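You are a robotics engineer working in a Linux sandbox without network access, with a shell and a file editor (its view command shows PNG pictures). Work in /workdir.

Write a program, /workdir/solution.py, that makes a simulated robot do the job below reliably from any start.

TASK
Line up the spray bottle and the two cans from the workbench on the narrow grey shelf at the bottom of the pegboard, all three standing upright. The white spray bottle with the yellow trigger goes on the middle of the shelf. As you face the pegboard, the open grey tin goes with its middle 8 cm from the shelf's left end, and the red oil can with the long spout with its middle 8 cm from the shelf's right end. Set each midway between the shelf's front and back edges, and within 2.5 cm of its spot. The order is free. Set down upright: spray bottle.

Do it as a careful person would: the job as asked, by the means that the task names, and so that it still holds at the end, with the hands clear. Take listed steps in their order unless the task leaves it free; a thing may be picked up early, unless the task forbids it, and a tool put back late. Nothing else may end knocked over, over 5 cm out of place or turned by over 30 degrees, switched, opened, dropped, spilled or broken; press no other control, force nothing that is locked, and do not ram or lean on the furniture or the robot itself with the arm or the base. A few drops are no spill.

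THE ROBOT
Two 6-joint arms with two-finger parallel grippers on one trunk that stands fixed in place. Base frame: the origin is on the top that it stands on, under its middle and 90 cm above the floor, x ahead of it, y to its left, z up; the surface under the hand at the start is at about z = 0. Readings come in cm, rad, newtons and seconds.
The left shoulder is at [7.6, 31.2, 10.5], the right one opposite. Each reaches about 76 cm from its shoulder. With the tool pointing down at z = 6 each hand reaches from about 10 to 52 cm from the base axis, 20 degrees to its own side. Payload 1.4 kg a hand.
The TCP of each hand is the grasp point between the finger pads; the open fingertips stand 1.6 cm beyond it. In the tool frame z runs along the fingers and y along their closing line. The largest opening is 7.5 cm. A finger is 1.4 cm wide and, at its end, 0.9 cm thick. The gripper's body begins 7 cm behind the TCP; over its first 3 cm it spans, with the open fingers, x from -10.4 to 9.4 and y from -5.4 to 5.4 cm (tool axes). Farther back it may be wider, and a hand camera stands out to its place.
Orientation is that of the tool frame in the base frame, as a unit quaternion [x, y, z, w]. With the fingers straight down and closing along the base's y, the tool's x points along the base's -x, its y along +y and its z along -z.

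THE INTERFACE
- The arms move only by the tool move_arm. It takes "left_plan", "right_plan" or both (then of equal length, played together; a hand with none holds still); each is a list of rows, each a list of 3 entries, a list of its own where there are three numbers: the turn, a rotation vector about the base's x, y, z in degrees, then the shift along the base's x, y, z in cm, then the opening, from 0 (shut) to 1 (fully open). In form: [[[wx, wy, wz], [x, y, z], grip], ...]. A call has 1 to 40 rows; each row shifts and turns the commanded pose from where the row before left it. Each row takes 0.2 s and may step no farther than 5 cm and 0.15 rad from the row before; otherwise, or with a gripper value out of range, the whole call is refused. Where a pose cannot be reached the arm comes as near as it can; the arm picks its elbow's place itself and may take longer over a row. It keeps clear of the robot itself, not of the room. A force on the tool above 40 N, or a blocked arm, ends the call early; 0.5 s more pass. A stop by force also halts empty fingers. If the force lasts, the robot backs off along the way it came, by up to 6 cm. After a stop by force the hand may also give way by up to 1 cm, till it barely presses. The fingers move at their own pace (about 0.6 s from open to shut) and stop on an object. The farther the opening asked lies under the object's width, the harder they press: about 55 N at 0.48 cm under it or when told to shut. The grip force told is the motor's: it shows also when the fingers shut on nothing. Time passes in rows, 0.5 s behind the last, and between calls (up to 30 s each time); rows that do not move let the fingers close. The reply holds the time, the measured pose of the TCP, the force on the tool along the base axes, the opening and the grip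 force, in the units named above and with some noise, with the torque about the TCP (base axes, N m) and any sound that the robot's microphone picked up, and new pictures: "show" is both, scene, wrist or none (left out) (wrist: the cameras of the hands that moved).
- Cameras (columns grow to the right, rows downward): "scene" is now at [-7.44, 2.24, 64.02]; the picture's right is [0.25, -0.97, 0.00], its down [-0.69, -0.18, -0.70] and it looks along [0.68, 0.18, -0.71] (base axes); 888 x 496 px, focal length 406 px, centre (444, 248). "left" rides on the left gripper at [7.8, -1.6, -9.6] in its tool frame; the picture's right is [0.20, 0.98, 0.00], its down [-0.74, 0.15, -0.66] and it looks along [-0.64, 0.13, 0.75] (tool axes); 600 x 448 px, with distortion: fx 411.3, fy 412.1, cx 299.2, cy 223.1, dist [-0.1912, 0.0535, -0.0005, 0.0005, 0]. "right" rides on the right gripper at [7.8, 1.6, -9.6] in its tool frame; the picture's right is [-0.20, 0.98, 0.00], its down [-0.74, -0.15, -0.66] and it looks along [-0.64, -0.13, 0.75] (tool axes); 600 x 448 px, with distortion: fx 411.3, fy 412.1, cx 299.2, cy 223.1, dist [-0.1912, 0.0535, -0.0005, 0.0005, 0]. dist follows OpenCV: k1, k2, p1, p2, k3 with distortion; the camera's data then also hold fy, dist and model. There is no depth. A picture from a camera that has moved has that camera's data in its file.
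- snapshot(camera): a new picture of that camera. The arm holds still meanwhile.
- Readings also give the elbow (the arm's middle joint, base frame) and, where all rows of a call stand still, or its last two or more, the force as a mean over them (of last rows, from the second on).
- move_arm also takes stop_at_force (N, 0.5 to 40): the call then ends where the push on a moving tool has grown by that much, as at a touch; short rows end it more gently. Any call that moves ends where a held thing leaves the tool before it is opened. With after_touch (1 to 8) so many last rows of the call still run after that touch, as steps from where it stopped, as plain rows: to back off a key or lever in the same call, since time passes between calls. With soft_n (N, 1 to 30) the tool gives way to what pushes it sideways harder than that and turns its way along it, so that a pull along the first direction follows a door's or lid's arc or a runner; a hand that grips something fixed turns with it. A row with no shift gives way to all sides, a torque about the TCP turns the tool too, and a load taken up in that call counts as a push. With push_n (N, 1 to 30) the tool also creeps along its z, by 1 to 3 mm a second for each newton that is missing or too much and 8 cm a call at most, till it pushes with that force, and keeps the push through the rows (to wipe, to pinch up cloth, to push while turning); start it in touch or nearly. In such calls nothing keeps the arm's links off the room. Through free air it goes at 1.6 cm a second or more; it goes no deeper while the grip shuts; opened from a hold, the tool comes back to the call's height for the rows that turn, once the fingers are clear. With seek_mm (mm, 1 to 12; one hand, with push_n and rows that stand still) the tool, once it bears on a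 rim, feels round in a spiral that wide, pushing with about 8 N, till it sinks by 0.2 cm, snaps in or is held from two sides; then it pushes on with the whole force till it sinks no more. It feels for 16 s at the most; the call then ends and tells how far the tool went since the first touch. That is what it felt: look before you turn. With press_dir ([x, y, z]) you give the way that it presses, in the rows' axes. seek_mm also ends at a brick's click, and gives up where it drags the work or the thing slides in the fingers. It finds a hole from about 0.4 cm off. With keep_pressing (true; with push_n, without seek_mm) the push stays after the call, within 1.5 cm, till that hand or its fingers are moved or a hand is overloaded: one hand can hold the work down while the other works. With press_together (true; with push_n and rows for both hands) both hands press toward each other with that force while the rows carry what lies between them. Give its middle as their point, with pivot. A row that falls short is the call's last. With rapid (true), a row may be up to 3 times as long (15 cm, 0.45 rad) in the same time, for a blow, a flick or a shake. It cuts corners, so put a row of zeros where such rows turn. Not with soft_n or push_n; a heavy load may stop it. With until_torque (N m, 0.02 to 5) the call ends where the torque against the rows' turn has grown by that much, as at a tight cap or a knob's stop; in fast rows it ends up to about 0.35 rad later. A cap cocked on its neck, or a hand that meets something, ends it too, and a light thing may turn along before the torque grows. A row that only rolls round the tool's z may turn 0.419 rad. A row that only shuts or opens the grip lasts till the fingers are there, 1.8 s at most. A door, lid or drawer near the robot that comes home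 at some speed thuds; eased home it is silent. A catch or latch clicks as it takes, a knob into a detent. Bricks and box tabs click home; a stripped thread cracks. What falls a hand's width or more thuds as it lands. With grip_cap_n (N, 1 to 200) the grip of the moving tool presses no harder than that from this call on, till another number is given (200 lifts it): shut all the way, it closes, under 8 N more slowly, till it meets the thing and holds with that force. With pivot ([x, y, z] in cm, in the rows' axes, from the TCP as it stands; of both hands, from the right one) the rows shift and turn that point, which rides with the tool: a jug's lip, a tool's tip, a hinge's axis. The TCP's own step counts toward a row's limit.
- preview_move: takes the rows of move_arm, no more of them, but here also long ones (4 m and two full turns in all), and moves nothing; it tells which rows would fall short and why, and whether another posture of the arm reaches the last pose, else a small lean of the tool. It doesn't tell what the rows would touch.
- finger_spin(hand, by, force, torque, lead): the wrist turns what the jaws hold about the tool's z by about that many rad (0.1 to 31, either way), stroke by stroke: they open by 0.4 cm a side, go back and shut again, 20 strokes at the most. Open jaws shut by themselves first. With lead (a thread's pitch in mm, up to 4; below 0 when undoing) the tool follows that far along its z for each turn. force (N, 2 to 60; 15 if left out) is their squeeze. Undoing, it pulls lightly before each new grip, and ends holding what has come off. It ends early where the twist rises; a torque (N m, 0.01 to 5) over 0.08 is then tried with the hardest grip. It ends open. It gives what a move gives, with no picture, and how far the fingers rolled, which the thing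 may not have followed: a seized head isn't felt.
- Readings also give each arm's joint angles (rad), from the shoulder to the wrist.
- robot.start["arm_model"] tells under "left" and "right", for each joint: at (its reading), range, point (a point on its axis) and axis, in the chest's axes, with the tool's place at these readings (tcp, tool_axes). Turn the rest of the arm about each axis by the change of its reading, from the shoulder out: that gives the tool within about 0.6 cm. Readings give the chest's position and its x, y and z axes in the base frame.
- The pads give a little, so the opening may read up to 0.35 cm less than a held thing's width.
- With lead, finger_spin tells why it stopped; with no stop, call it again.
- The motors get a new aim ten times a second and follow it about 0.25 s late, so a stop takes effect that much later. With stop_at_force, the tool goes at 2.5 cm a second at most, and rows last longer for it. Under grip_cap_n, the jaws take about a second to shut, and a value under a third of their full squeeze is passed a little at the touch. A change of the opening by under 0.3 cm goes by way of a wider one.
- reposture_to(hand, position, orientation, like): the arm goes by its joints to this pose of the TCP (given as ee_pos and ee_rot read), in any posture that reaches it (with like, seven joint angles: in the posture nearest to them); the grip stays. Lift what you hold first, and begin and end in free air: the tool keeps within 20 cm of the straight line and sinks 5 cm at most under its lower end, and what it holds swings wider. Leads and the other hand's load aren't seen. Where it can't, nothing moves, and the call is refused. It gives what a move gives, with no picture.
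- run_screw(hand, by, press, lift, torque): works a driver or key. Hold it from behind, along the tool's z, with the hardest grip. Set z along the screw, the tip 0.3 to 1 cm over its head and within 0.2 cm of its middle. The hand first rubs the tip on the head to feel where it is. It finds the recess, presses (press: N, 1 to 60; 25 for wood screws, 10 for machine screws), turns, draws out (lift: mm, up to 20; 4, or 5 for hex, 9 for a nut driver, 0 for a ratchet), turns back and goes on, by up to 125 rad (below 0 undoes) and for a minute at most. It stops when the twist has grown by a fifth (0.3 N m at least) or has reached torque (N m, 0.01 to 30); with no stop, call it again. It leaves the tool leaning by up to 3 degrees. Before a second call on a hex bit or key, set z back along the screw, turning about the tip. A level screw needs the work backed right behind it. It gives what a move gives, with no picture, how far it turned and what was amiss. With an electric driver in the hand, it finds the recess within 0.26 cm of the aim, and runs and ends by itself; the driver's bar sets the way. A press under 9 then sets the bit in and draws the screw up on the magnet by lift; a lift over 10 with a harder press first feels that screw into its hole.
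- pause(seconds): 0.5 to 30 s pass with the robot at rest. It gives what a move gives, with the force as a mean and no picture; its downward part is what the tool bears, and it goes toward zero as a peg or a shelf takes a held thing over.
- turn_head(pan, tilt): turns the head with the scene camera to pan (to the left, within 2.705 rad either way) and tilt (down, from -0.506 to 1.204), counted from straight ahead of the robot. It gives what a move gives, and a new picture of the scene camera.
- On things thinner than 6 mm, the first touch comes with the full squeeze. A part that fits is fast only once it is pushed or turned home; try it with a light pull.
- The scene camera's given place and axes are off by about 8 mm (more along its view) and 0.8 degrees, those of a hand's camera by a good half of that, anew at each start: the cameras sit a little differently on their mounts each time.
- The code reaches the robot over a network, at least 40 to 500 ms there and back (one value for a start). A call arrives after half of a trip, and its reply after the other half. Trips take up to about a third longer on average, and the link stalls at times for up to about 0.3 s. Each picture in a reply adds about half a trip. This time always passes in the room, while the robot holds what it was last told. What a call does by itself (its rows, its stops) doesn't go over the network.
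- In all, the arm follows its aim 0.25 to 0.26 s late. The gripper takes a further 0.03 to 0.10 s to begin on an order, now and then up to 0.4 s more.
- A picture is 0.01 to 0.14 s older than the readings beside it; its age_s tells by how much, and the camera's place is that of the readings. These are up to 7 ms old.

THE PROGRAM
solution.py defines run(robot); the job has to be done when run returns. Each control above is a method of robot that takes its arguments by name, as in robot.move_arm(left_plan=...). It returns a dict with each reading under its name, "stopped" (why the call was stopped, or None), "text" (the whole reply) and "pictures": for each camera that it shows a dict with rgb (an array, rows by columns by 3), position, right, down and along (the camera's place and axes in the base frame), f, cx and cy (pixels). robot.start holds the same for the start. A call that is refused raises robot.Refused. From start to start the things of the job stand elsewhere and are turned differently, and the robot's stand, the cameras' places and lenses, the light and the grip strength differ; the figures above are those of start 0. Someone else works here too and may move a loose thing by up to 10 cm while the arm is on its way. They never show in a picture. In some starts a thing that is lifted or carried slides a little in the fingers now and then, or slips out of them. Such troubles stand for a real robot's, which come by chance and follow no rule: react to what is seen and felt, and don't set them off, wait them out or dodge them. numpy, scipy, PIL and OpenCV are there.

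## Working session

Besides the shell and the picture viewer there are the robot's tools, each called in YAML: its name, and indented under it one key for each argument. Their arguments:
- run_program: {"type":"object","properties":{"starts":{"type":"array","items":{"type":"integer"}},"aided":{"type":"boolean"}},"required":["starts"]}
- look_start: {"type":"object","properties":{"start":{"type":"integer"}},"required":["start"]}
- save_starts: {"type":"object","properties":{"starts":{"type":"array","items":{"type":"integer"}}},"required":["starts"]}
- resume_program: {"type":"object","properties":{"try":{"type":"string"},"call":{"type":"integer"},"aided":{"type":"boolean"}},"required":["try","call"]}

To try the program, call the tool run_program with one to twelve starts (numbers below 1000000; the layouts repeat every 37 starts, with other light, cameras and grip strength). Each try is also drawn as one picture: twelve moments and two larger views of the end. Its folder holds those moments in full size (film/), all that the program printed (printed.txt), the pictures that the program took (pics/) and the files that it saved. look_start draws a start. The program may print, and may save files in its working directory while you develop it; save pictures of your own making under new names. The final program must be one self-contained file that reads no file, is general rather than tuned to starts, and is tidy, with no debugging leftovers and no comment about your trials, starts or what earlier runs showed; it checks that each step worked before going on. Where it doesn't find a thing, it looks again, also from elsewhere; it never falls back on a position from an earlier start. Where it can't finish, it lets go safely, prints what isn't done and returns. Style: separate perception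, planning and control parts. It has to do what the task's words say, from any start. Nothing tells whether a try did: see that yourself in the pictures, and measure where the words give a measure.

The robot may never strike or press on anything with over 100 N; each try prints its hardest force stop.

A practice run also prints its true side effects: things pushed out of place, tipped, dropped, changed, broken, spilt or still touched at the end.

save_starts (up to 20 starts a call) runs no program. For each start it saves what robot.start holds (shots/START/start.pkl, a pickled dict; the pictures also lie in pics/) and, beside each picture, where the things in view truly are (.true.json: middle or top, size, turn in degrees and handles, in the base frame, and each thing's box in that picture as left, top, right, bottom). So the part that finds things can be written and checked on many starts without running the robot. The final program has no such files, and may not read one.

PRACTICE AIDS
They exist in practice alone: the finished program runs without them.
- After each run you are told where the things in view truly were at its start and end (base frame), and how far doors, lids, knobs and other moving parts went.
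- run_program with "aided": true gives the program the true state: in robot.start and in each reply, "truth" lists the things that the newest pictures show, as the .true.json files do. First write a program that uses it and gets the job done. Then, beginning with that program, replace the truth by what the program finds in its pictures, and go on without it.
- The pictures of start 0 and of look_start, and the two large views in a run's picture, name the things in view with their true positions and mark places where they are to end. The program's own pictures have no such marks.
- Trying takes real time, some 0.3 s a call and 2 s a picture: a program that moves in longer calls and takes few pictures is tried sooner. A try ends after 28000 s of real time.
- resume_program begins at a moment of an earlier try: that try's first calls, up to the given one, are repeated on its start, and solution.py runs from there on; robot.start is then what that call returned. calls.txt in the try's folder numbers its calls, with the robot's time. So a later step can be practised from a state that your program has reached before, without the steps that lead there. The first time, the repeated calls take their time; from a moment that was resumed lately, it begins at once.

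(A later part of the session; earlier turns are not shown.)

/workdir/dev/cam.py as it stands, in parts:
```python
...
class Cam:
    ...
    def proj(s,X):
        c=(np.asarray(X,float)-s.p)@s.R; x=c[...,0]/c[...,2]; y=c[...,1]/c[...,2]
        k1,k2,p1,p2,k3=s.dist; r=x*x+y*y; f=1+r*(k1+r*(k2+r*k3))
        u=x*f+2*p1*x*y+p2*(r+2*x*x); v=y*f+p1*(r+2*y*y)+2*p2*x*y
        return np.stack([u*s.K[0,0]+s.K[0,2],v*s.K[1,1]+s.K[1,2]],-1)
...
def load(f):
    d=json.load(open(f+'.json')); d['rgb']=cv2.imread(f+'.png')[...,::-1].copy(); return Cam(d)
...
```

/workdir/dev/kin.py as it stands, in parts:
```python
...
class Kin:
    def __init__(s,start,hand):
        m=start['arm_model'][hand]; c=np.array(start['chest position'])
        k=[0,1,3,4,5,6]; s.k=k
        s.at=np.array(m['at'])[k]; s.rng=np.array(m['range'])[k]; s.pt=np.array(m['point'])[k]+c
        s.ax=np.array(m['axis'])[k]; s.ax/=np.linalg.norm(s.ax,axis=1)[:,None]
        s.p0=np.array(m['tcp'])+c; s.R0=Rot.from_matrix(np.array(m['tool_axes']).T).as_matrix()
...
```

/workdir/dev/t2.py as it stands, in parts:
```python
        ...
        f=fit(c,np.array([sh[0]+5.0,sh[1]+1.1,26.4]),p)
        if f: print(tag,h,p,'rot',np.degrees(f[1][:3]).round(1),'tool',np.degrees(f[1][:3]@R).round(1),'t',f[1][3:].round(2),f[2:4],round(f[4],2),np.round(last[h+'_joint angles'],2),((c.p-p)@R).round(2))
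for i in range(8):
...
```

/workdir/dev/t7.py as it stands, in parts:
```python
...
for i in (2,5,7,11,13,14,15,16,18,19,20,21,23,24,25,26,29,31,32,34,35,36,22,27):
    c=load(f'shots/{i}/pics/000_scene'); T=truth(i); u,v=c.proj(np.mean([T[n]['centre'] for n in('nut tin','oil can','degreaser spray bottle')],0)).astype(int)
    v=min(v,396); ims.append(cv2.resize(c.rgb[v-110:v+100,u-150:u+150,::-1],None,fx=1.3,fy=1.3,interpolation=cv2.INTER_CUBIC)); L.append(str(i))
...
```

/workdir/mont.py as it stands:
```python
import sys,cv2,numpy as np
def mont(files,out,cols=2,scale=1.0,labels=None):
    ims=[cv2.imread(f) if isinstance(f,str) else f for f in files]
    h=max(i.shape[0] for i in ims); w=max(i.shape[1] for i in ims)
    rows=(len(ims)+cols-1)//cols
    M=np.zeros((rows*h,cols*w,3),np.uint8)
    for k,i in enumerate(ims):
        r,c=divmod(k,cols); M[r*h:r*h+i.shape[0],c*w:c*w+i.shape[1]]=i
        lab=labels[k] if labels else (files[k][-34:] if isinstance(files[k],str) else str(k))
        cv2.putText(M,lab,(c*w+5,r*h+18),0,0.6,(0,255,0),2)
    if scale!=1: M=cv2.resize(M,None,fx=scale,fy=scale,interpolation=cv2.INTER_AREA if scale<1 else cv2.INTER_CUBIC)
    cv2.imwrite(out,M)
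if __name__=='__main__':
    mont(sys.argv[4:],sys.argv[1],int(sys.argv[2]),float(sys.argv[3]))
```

View /workdir/v/a.png

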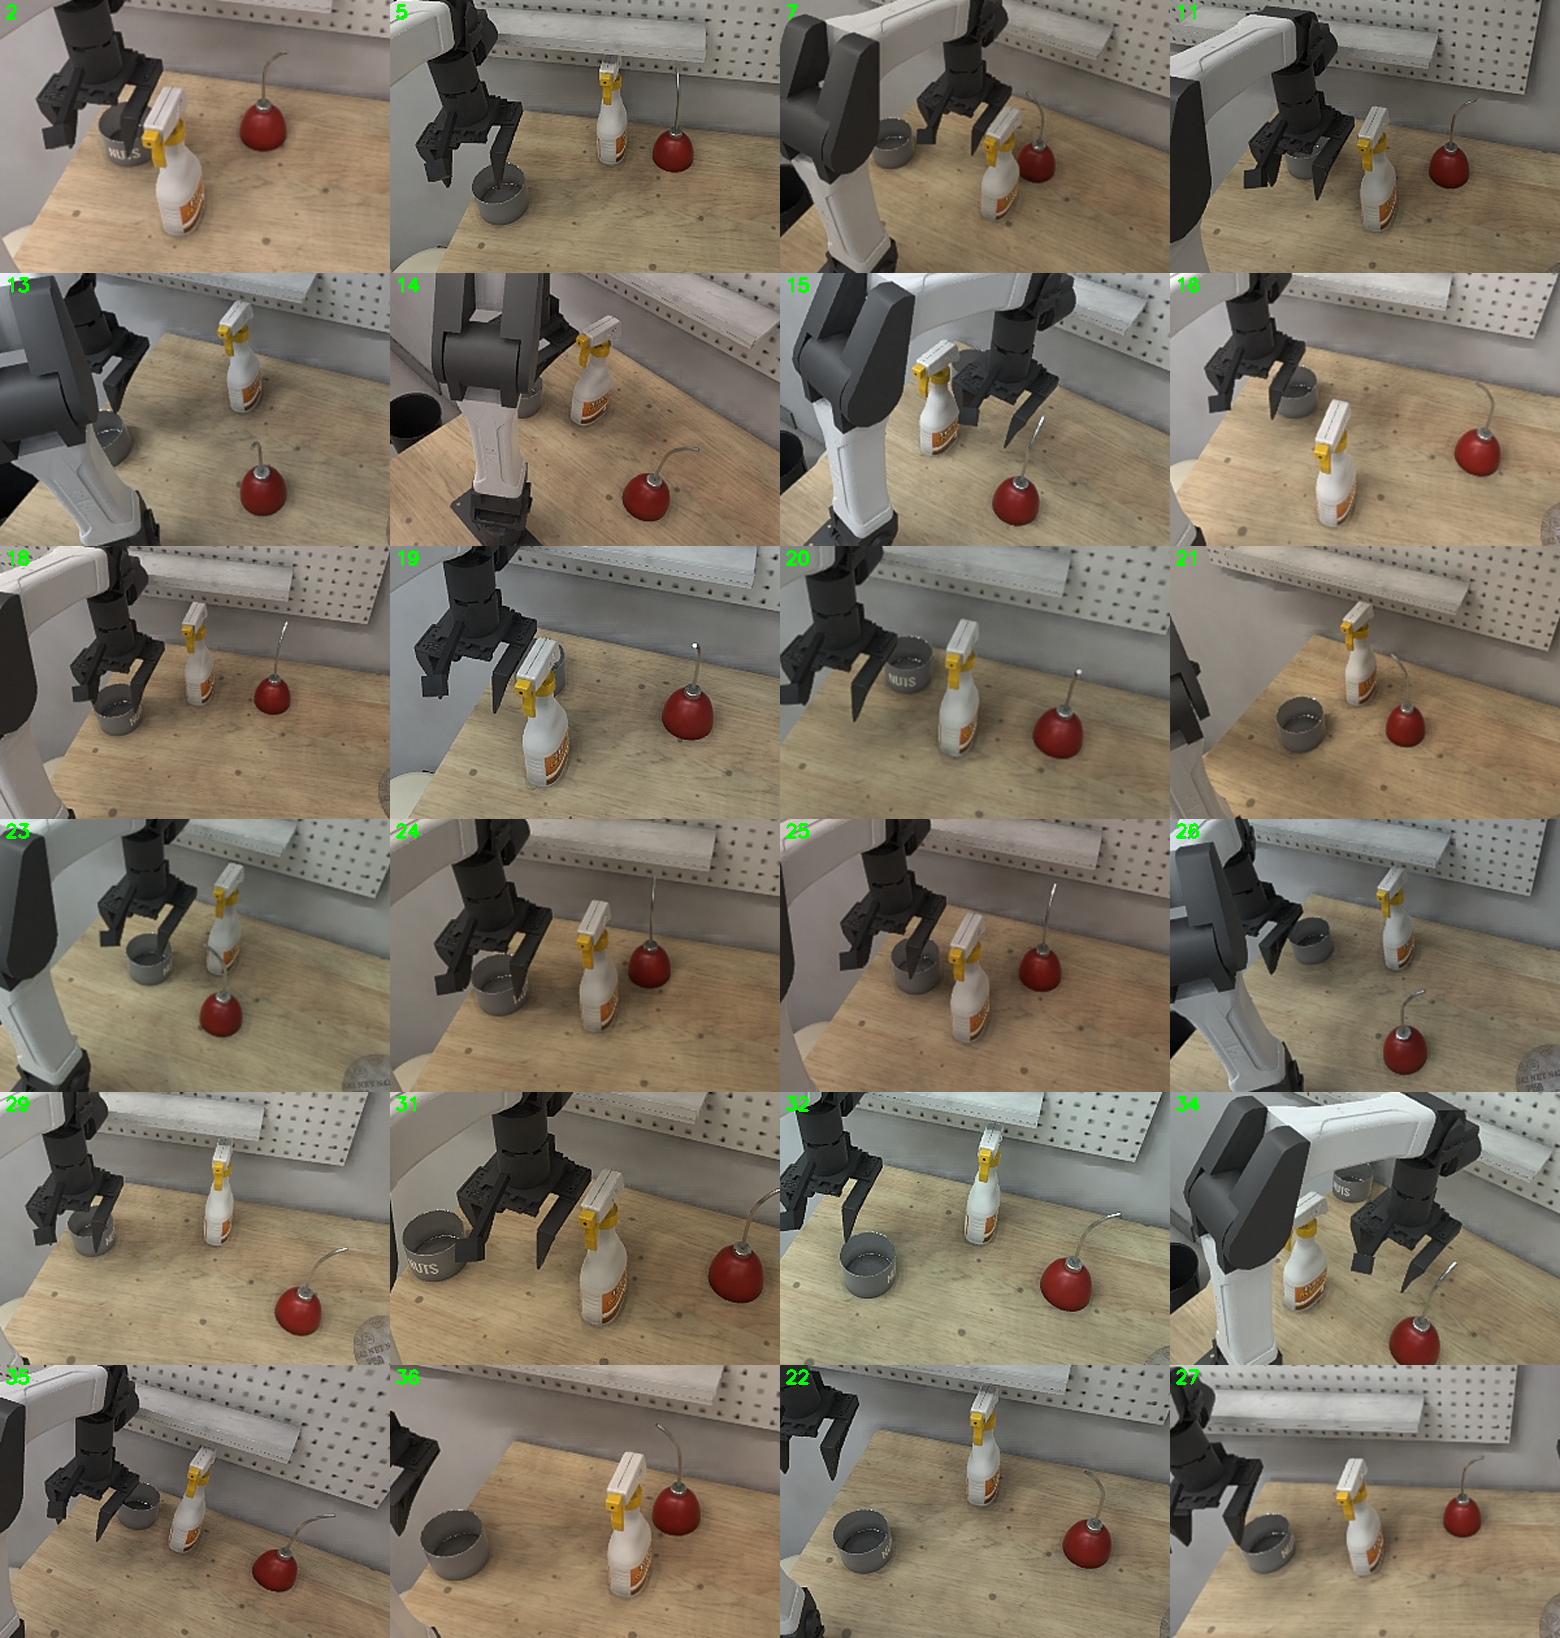

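```bash
cd /workdir; mkdir -p parts; cat > parts/10_base.py <<'E'
"""Line up the tin, the spray bottle and the oil can on the pegboard's shelf.

The file has four parts: models (shapes and kinematics), perception, planning
and control.  Lengths are in cm and angles in rad.  Poses are 4 x 4 matrices in
the base frame.  The pegboard's grid of holes is the common reference of the
head camera and the hand camera.
"""
import itertools
from collections import namedtuple

import cv2
import numpy as np
from scipy.optimize import least_squares
from scipy.sparse import csr_matrix
from scipy.sparse.csgraph import dijkstra
from scipy.spatial import cKDTree
from scipy.spatial.transform import Rotation

deg = np.radians
UP = np.array([0.0, 0.0, 1.0])


# =============================================================================
# Models
# =============================================================================

def shift(offset):
    offset = np.asarray(offset, float)
    pose = np.tile(np.eye(4), offset.shape[:-1] + (1, 1))
    pose[..., :3, 3] = offset
    return pose


def turn(axis, angle):
    """Rotation about the x (0), y (1) or z (2) axis."""
    angle = np.asarray(angle, float)
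    pose = np.tile(np.eye(4), angle.shape + (1, 1))
    a, b = (axis + 1) % 3, (axis + 2) % 3
    pose[..., a, a] = pose[..., b, b] = np.cos(angle)
    pose[..., b, a] = np.sin(angle)
    pose[..., a, b] = -pose[..., b, a]
    return pose


def rigid(rotation, position):
    pose = shift(position)
    pose[:3, :3] = rotation.as_matrix()
    return pose


def inverse(pose):
    return np.linalg.inv(pose)


def apply(pose, points):
    return points @ np.swapaxes(pose[..., :3, :3], -1, -2) + pose[..., None, :3, 3]


def nudge(pose, step):
    """The pose shifted by step[:3] and turned about its origin by step[3:]."""
    moved = pose.copy()
    moved[:3, :3] = Rotation.from_rotvec(step[3:]).as_matrix() @ pose[:3, :3]
    moved[:3, 3] += step[:3]
    return moved


def difference(pose, reference):
    """The step that nudges the reference onto the pose."""
    spin = Rotation.from_matrix(pose[:3, :3] @ reference[:3, :3].T)
    return np.r_[pose[:3, 3] - reference[:3, 3], spin.as_rotvec()]


def distance(pose, other):
    return np.linalg.norm(pose[..., :3, 3] - other[..., :3, 3], axis=-1)


def heading(pose):
    return np.arctan2(pose[..., 1, 0], pose[..., 0, 0])


def lean(pose):
    return np.arccos(np.clip(pose[..., 2, 2], -1, 1))


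def wrap(angle):
    return (angle + np.pi) % (2 * np.pi) - np.pi


def unit(vectors):
    return vectors / np.maximum(np.linalg.norm(vectors, axis=-1, keepdims=True), 1e-9)


def tool_pose(coords):
    """Pose from x, y, z, heading, bank and pitch below the horizon."""
    coords = np.asarray(coords, float)
    return (shift(coords[..., :3]) @ turn(2, coords[..., 3]) @ turn(0, coords[..., 4])
            @ turn(1, coords[..., 5] + np.pi / 2))


def tool_coords(pose):
    level = (pose @ turn(1, -np.pi / 2))[..., :3, :3]
    return np.concatenate([pose[..., :3, 3], np.stack([
        np.arctan2(-level[..., 0, 1], level[..., 1, 1]),
        np.arcsin(np.clip(level[..., 2, 1], -1, 1)),
        np.arctan2(-level[..., 2, 0], level[..., 2, 2])], -1)], -1)


# ---- The arm -----------------------------------------------------------------

FULL_OPENING = 7.5

# Spheres (x, y, z, radius) that cover the links, each in its link's frame.
UPPER_ARM = np.array([[0, 0, z, 4.0] for z in (5, 10, 15, 20)]
                     + [[0, y, 26.4, 4.6] for y in (-2, 2)])
FOREARM = np.array([[-6.5, y, 4, 4.0] for y in (-2, 2)]
                   + [[-6, 0, z, 4.0] for z in (8.5, 12.5, 16.5, 20.5, 24.5)])
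WRIST = np.array([[0, 0, 3.5, 4.0], [-4.5, 0, 7.2, 3.6], [-7.3, 0, 7.2, 3.6]])
PALM = np.array([[-4.4, 0, z, 3.3] for z in (-10.5, -13.5, -16.6)]
                + [[x, y, -7.9, 1.7] for x in (-7.7, -5.3, -2.9, -0.6)
                   for y in (-3.5, -1.2, 1.2, 3.5)])
HAND_CAMERA = np.array([[8.0, 1.7, -10.6, 1.8]]
                       + [[x, 0.2 * x, 0.2 * x - 12.3, 0.9] for x in (0.8, 2.5, 4.2, 5.9)])
# A finger's spheres (x, z, radius) lie against the plane of its pad.
FINGER = np.array([
    [0.4, 1.15, 0.5], [0.3, 0.3, 0.6], [-0.7, 0.2, 0.6], [0.2, -0.8, 0.7], [-1.0, -0.9, 0.7],
    [-2.2, -0.8, 0.7], [0.0, -2.2, 0.9], [-1.7, -2.3, 0.9], [-3.5, -2.0, 0.9], [-0.2, -3.7, 1.15],
    [-2.6, -3.8, 1.15], [-5.2, -3.4, 1.15], [-0.3, -5.3, 1.3], [-2.6, -5.3, 1.3],
    [-4.9, -5.3, 1.3], [-7.1, -4.9, 1.3], [-9.1, -5.4, 1.3]])
FOOT_RADIUS, FOOT_HEIGHT = 5.5, 10.5


def finger_spheres(opening):
    x, z, radius = FINGER.T
    return np.vstack([np.c_[x, side * (opening / 2 + radius), z, radius] for side in (-1, 1)])


class Arm:
    """Kinematics of one arm.  Its joint angles are zero with the arm straight up."""

    JOINTS = [0, 1, 3, 4, 5, 6]
    STRAIGHT = np.array([0, 0, 0, 0, np.pi / 2, 0])

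    def __init__(self, start, side):
        self.side = side
        model = start["arm_model"][side]
        at, axes, points, ranges = (np.array(model[key], float)[self.JOINTS]
                                    for key in ("at", "axis", "point", "range"))
        mirror = np.sign(axes[0, 2])
        self.signs = np.array([mirror, 1, 1, 1, mirror, mirror])
        self.limits = np.sort(self.signs * (ranges.T - self.STRAIGHT), axis=0)
        pose, places = shift(start["chest position"]), []
        for angle, axis, point in zip(self.STRAIGHT - at, unit(axes), points):
            places.append(apply(pose, point)[0])
            pose = pose @ rigid(Rotation.from_rotvec(angle * axis), point) @ shift(-point)
        foot, shoulder, elbow, wrist, cross, roll = places
        self.foot = foot * [1, 1, 0]
        cross = np.r_[roll[:2], cross[2]]
        chain = [self.foot, shoulder, elbow, wrist, cross, apply(pose, np.array(model["tcp"]))[0]]
        self.links = np.diff(chain, axis=0) * [1, 0, 1]
        self.palm = np.vstack([PALM, HAND_CAMERA * [1, mirror, 1, 1]])
        # The true arm differs from the read one by a shift of its foot and by joint offsets.
        self.error = np.zeros(9)

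    def read_joints(self, reading):
        angles = np.array(reading[self.side + "_joint angles"])[self.JOINTS]
        return self.signs * (angles - self.STRAIGHT)

    def read_pose(self, reading):
        return rigid(Rotation.from_quat(reading[self.side + "_ee_rot"]),
                     reading[self.side + "_ee_pos"])

    def frames(self, joints):
        """Frames of upper arm, forearm, wrist and tool."""
        q = np.moveaxis(joints, -1, 0)
        upper = shift(self.foot) @ turn(2, q[0]) @ shift(self.links[0]) @ turn(1, q[1])
        fore = upper @ shift(self.links[1]) @ turn(1, q[2])
        wrist = fore @ shift(self.links[2]) @ turn(1, q[3])
        tool = wrist @ shift(self.links[3]) @ turn(0, q[4]) @ turn(2, q[5]) @ shift(self.links[4])
        return upper, fore, wrist, tool

    def solve(self, pose):
        """Joint angles for tool poses, and whether the arm is long enough."""
        cross = (pose @ shift(-self.links[4]))[..., :3, 3] - self.foot
        swing = np.arctan2(cross[..., 1], cross[..., 0])
        local = turn(2, -swing) @ pose
        dip = np.arctan2(local[..., 0, 2], local[..., 2, 2]) % (2 * np.pi)
        out = (np.hypot(cross[..., 0], cross[..., 1]) - self.links[0, 0]
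               - self.links[3, 2] * np.sin(dip))
        high = cross[..., 2] - self.links[0, 2] - self.links[3, 2] * np.cos(dip)
        upper, fore = np.linalg.norm(self.links[1:3], axis=1)
        cosine = (out ** 2 + high ** 2 - upper ** 2 - fore ** 2) / (2 * upper * fore)
        bend = np.arccos(np.clip(cosine, -1, 1))
        shoulder = (np.arctan2(out, high)
                    - np.arctan2(fore * np.sin(bend), upper + fore * np.cos(bend)))
        elbow = bend - np.arctan2(self.links[2, 0], self.links[2, 2])
        joints = np.stack([swing, shoulder, elbow, dip - shoulder - elbow,
                           -np.arcsin(np.clip(local[..., 1, 2], -1, 1)),
                           np.arctan2(local[..., 1, 0], local[..., 1, 1])], -1)
        return joints, np.abs(cosine) < np.cos(0.25)

    def true_frames(self, joints, error=None):
        error = self.error if error is None else error
        return [shift(error[:3]) @ frame for frame in self.frames(joints + error[3:])]

    def true_pose(self, read_pose, error=None):
        return self.true_frames(self.solve(read_pose)[0], error)[-1]

    def joints_for(self, pose):
        """Joint readings that put the tool truly at the poses, and their slack to the limits."""
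        joints, reached = self.solve(shift(-self.error[:3]) @ pose)
        joints = joints - self.error[3:]
        slack = np.minimum(joints - self.limits[0], self.limits[1] - joints).min(-1)
        return joints, np.where(reached, slack, -1.0)

    def hand_spheres(self, opening):
        return np.vstack([self.palm, finger_spheres(opening)])

    def spheres(self, joints, opening):
        """Centres and radii of the spheres that cover the arm; the hand's come last."""
        parts = UPPER_ARM, FOREARM, WRIST, self.hand_spheres(opening)
        centres = [apply(frame, part[:, :3]) for frame, part in zip(self.true_frames(joints), parts)]
        return np.concatenate(centres, -2), np.concatenate([part[:, 3] for part in parts])


# ---- The pegboard and what is fixed around it ----------------------------------
# Board frame: on the bench under the middle of the board's face, x into the board.

HOLE_PITCH = 2.54
HOLE_COLUMNS, HOLE_ROWS = 32, 24
FIRST_HOLE = np.array([-15.5 * HOLE_PITCH, 16.28])
SHELF_LENGTH, SHELF_DEPTH, SHELF_TOP, LIP_TOP = 48.0, 9.8, 25.8, 27.2
BENCH_LEFT_END = 13.0

# Boxes as (x from, x to, y from, y to, z from, z to).
SHELF = np.array([[-SHELF_DEPTH, 0, -SHELF_LENGTH / 2, SHELF_LENGTH / 2, 25.0, SHELF_TOP],
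                  [-SHELF_DEPTH, 0.2 - SHELF_DEPTH, -SHELF_LENGTH / 2, SHELF_LENGTH / 2, 25.0, LIP_TOP]])
SUPPORTS = np.vstack([SHELF, [[-200, 200, -200, 200, -100, 0],          # bench
                              [0, 100, -40, 40, 15, 77],                # board
                              [1, 100, -200, 200, 0, 200]]])            # wall
FITTINGS = np.array([[-8.5, 0, 11.1, 11.7, 44.5, 47.1],                 # lower hooks
                     [-8.5, 0, -11.7, -11.1, 44.5, 47.1],
                     [-8.5, 0, 29.5, 34.0, 44.0, 47.1],
                     [-8.5, 0, -34.0, -29.5, 44.0, 47.1],
                     [-10.5, 0, -34.0, 34.0, 64.0, 68.0],               # upper hooks
                     [-2.6, -1.2, -18.1, -14.9, 48.4, 66.0],            # spanner
                     [-6.0, 0, 26.0, 38.0, 55.0, 68.0],                 # roll of tape
                     [-22.0, 1, -200, -44.0, 50.0, 60.0],               # wall shelf
                     [-19.5, -1.5, -78.5, -55.5, 0, 2.2]])              # bench scale
HEAD_POST = np.array([[0, 0, 0, 6.5]] + [[-0.1 * z, 0, z, 4.5] for z in range(5, 70, 4)])


def box_distance(points, boxes):
    """Distance of each point from the nearest box; negative inside."""
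    points = points.astype(np.float32)
    nearest = np.full(points.shape[:-1], np.inf, np.float32)
    for box in boxes.astype(np.float32):
        x, y, z = (np.maximum(box[2 * k] - points[..., k], points[..., k] - box[2 * k + 1])
                   for k in range(3))
        outside = np.sqrt(np.maximum(x, 0) ** 2 + np.maximum(y, 0) ** 2 + np.maximum(z, 0) ** 2)
        nearest = np.minimum(nearest, outside + np.minimum(np.maximum(np.maximum(x, y), z), 0))
    return nearest


# ---- The things ----------------------------------------------------------------
# A thing's frame lies in the middle of its foot.  It is made of convex parts, and
# a part is a stack of closed rings of points.

Part = namedtuple("Part", "colour rings")


def lathe(colour, profile, count=32):
    """Part from rows of z and radius, or of z and the half axes of an oval."""
    angles = np.linspace(0, 2 * np.pi, count, endpoint=False)
    return Part(colour, np.array([np.c_[row[1] * np.cos(angles), row[-1] * np.sin(angles),
                                        np.full(count, row[0])] for row in profile]))


def slab(colour, outline, width):
    """Part from an outline in x and z, and a width in y."""
    x, z = np.array(outline, float).T
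    return Part(colour, np.array([np.c_[x, np.full(len(x), y), z] for y in (-width / 2, width / 2)]))


def tube(colour, path):
    """Parts along rows of x, z and radius."""
    path = np.array(path, float)
    along = unit(np.gradient(path[:, :2], axis=0))
    angles = np.linspace(0, 2 * np.pi, 8, endpoint=False)
    rings = np.array([np.c_[x + r * dz * np.cos(angles), r * np.sin(angles), z - r * dx * np.cos(angles)]
                      for (x, z, r), (dx, dz) in zip(path, along)])
    return [Part(colour, rings[k:k + 2]) for k in range(len(path) - 1)]


def thin_out(points, spacing):
    return points[np.unique(np.round(points / spacing), axis=0, return_index=True)[1]]


def skin(rings, open_top):
    """Points that cover a part's surface closely."""
    def subdivide(rows):
        counts = np.ceil(np.linalg.norm(np.diff(rows, axis=0), axis=-1).max(-1) / 0.2).astype(int)
        return np.concatenate([np.linspace(a, b, n + 1) for a, b, n in zip(rows, rows[1:], counts)])

    middles = np.broadcast_to(rings.mean(1, keepdims=True), rings.shape)
    sheet = subdivide(np.concatenate([middles[:1], rings] + ([] if open_top else [middles[-1:]])))
    sheet = np.swapaxes(sheet, 0, 1)
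    return subdivide(np.concatenate([sheet, sheet[:1]])).reshape(-1, 3)


class Thing:
    def __init__(self, name, spot, parts, open_top=False):
        self.name, self.spot, self.parts = name, spot, parts
        self.points = thin_out(np.vstack([skin(part.rings, open_top) for part in parts]), 0.3)
        self.tree = cKDTree(self.points)
        self.outline = thin_out(self.points, 1.3)
        self.height = self.points[:, 2].max()

    def gap(self, points, limit=4.0):
        """Distance of points, given in the thing's frame, from its surface."""
        return np.minimum(self.tree.query(points, distance_upper_bound=limit)[0], limit)


END_SPOT = SHELF_LENGTH / 2 - 8.0
TIN_RADIUS = 4.3
TIN = Thing("grey tin", END_SPOT, [lathe("grey", [(0, TIN_RADIUS), (6.0, TIN_RADIUS)], 48)],
            open_top=True)
BOTTLE = Thing("spray bottle", 0.0, [
    lathe("white", [(0, 3.7, 2.3), (0.5, 4.0, 2.6), (7.6, 4.0, 2.6), (8.8, 3.65, 2.45),
                    (11.0, 2.4, 1.9), (13.2, 1.33, 1.3)]),
    lathe("white", [(13.2, 1.28), (16.0, 1.25)]),
    lathe("yellow", [(16.0, 1.58), (18.1, 1.58)]),
    lathe("yellow", [(18.1, 0.9), (19.4, 0.9)]),
    slab("white", [(-4.5, 20.0), (-1.0, 19.4), (3.7, 19.4), (3.2, 21.4), (2.4, 22.3), (-4.5, 22.5)], 2.4),
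    slab("white", [(1.5, 19.4), (3.3, 18.1), (4.0, 18.4), (3.7, 19.4)], 2.4),
    slab("yellow", [(-5.9, 20.5), (-4.6, 20.5), (-4.6, 22.1), (-5.9, 22.1)], 1.6),
    slab("yellow", [(-4.2, 19.9), (-4.8, 17.6), (-4.0, 17.6), (-3.3, 19.8)], 1.2),
    slab("yellow", [(-4.8, 17.6), (-4.5, 15.4), (-3.9, 15.4), (-4.0, 17.6)], 1.2)])
OIL_CAN = Thing("oil can", -END_SPOT, [
    lathe("red", [(0, 3.8), (0.3, 3.9), (2.0, 3.65), (4.0, 3.05), (5.2, 2.15), (5.9, 1.15)]),
    lathe("steel", [(5.9, 1.15), (6.9, 1.15)], 16),
    *tube("steel", [(0, 6.9, 0.28), (0, 11.0, 0.26), (0.15, 13.5, 0.23), (0.8, 15.7, 0.2),
                    (2.0, 17.5, 0.18), (3.9, 18.8, 0.13)])])
THINGS = (TIN, BOTTLE, OIL_CAN)
E
cat > dev/t8.py <<'E'
import sys; sys.path.insert(0,'dev'); sys.path.insert(0,'.')
import time; t=time.time()
exec(open('parts/10_base.py').read()); print(time.time()-t,[(len(t.points),len(t.outline)) for t in THINGS])
import pickle
np.set_printoptions(suppress=True,precision=3,linewidth=200)
for i in (0,7):
  s=pickle.load(open(f'shots/{i}/start.pkl','rb'))
  for h in('left','right'):
    a=Arm(s,h); q=a.read_joints(s); print(a.links.ravel(),a.foot,difference(a.frames(q)[-1],a.read_pose(s)),a.solve(a.read_pose(s))[0]-q, tool_coords(a.read_pose(s)))
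print(a.limits, tool_coords(tool_pose([1,2,3,.3,.2,1.7])))
import lat
from mont import mont
def draw(c,thing,pose):
    im=c.rgb.copy(); S=2; im=cv2.resize(im,None,fx=S,fy=S,interpolation=cv2.INTER_CUBIC)
    for p in thing.parts:
        uv=(c.proj(apply(pose,p.rings.reshape(-1,3)))+.5)*S-.5; cv2.polylines(im,[(cv2.convexHull(uv.astype(np.float32))*16).astype(np.int32)],True,(0,255,0),1,cv2.LINE_AA,4)
    return im[...,::-1].copy()
C=pickle.load(open('v/C.pkl','rb'))
B=shift([23.55,15.8,0]); O=shift([36.3,-8.9,0])@turn(2,deg(-92))
mont([draw(C[(3,k,'right')][1],BOTTLE,B)[:,600:] for k in('snap6','snap7','snap8')]+[draw(C[(3,k,'right')][1],OIL_CAN,O)[:500,600:] for k in('snap1','snap2','snap3')],'v/a.png',3,labels=['']*6)
E
python3 dev/t8.py
```

```text
0.7121319770812988 [(2609, 165), (5769, 332), (2587, 156)]
[ 2.004 -0.    10.52   0.    -0.    26.401 -6.002  0.    24.491 -0.003  0.     7.4    4.399 -0.    16.634] [ 6.01 30.01  0.  ] [ 0.017  0.016  0.008  0.    -0.    -0.001] [ 0.    -0.     0.001  0.     0.    -0.001] [23.89  46.16  12.56   0.004 -0.002  1.567]
[ 2.    -0.    10.52  -0.003  0.    26.407 -6.001 -0.    24.497 -0.008 -0.     7.403  4.4    0.    16.631] [  6.01 -29.99   0.  ] [ 0.032 -0.023  0.027 -0.    -0.001 -0.002] [ 0.001 -0.     0.002 -0.001 -0.    -0.001] [ 30.91  -29.74   12.56   -0.002   0.004   1.563]
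[ 2.     0.    10.49   0.002  0.    26.408 -5.994 -0.    24.495 -0.008  0.     7.396  4.404 -0.    16.63 ] [ 6.   29.99  0.  ] [-0.01   0.023 -0.012  0.001  0.     0.001] [-0.     0.    -0.001  0.     0.001  0.001] [30.62  29.72  13.41   0.004 -0.006  1.575]
[ 2.     0.    10.49   0.002 -0.    26.409 -5.994  0.    24.494 -0.001  0.     7.407  4.403  0.    16.626] [  6.   -30.01   0.  ] [ 0.015 -0.039 -0.003 -0.001 -0.001  0.   ] [ 0.001  0.    -0.     0.001 -0.001  0.001] [ 39.83  -29.75   13.45   -0.006   0.006   1.569]
[[-2.583 -1.536  0.035 -1.536 -1.536 -2.059]
 [ 3.019  2.059  3.054  1.536  1.536  2.059]] [1.  2.  3.  0.3 0.2 1.7]
```

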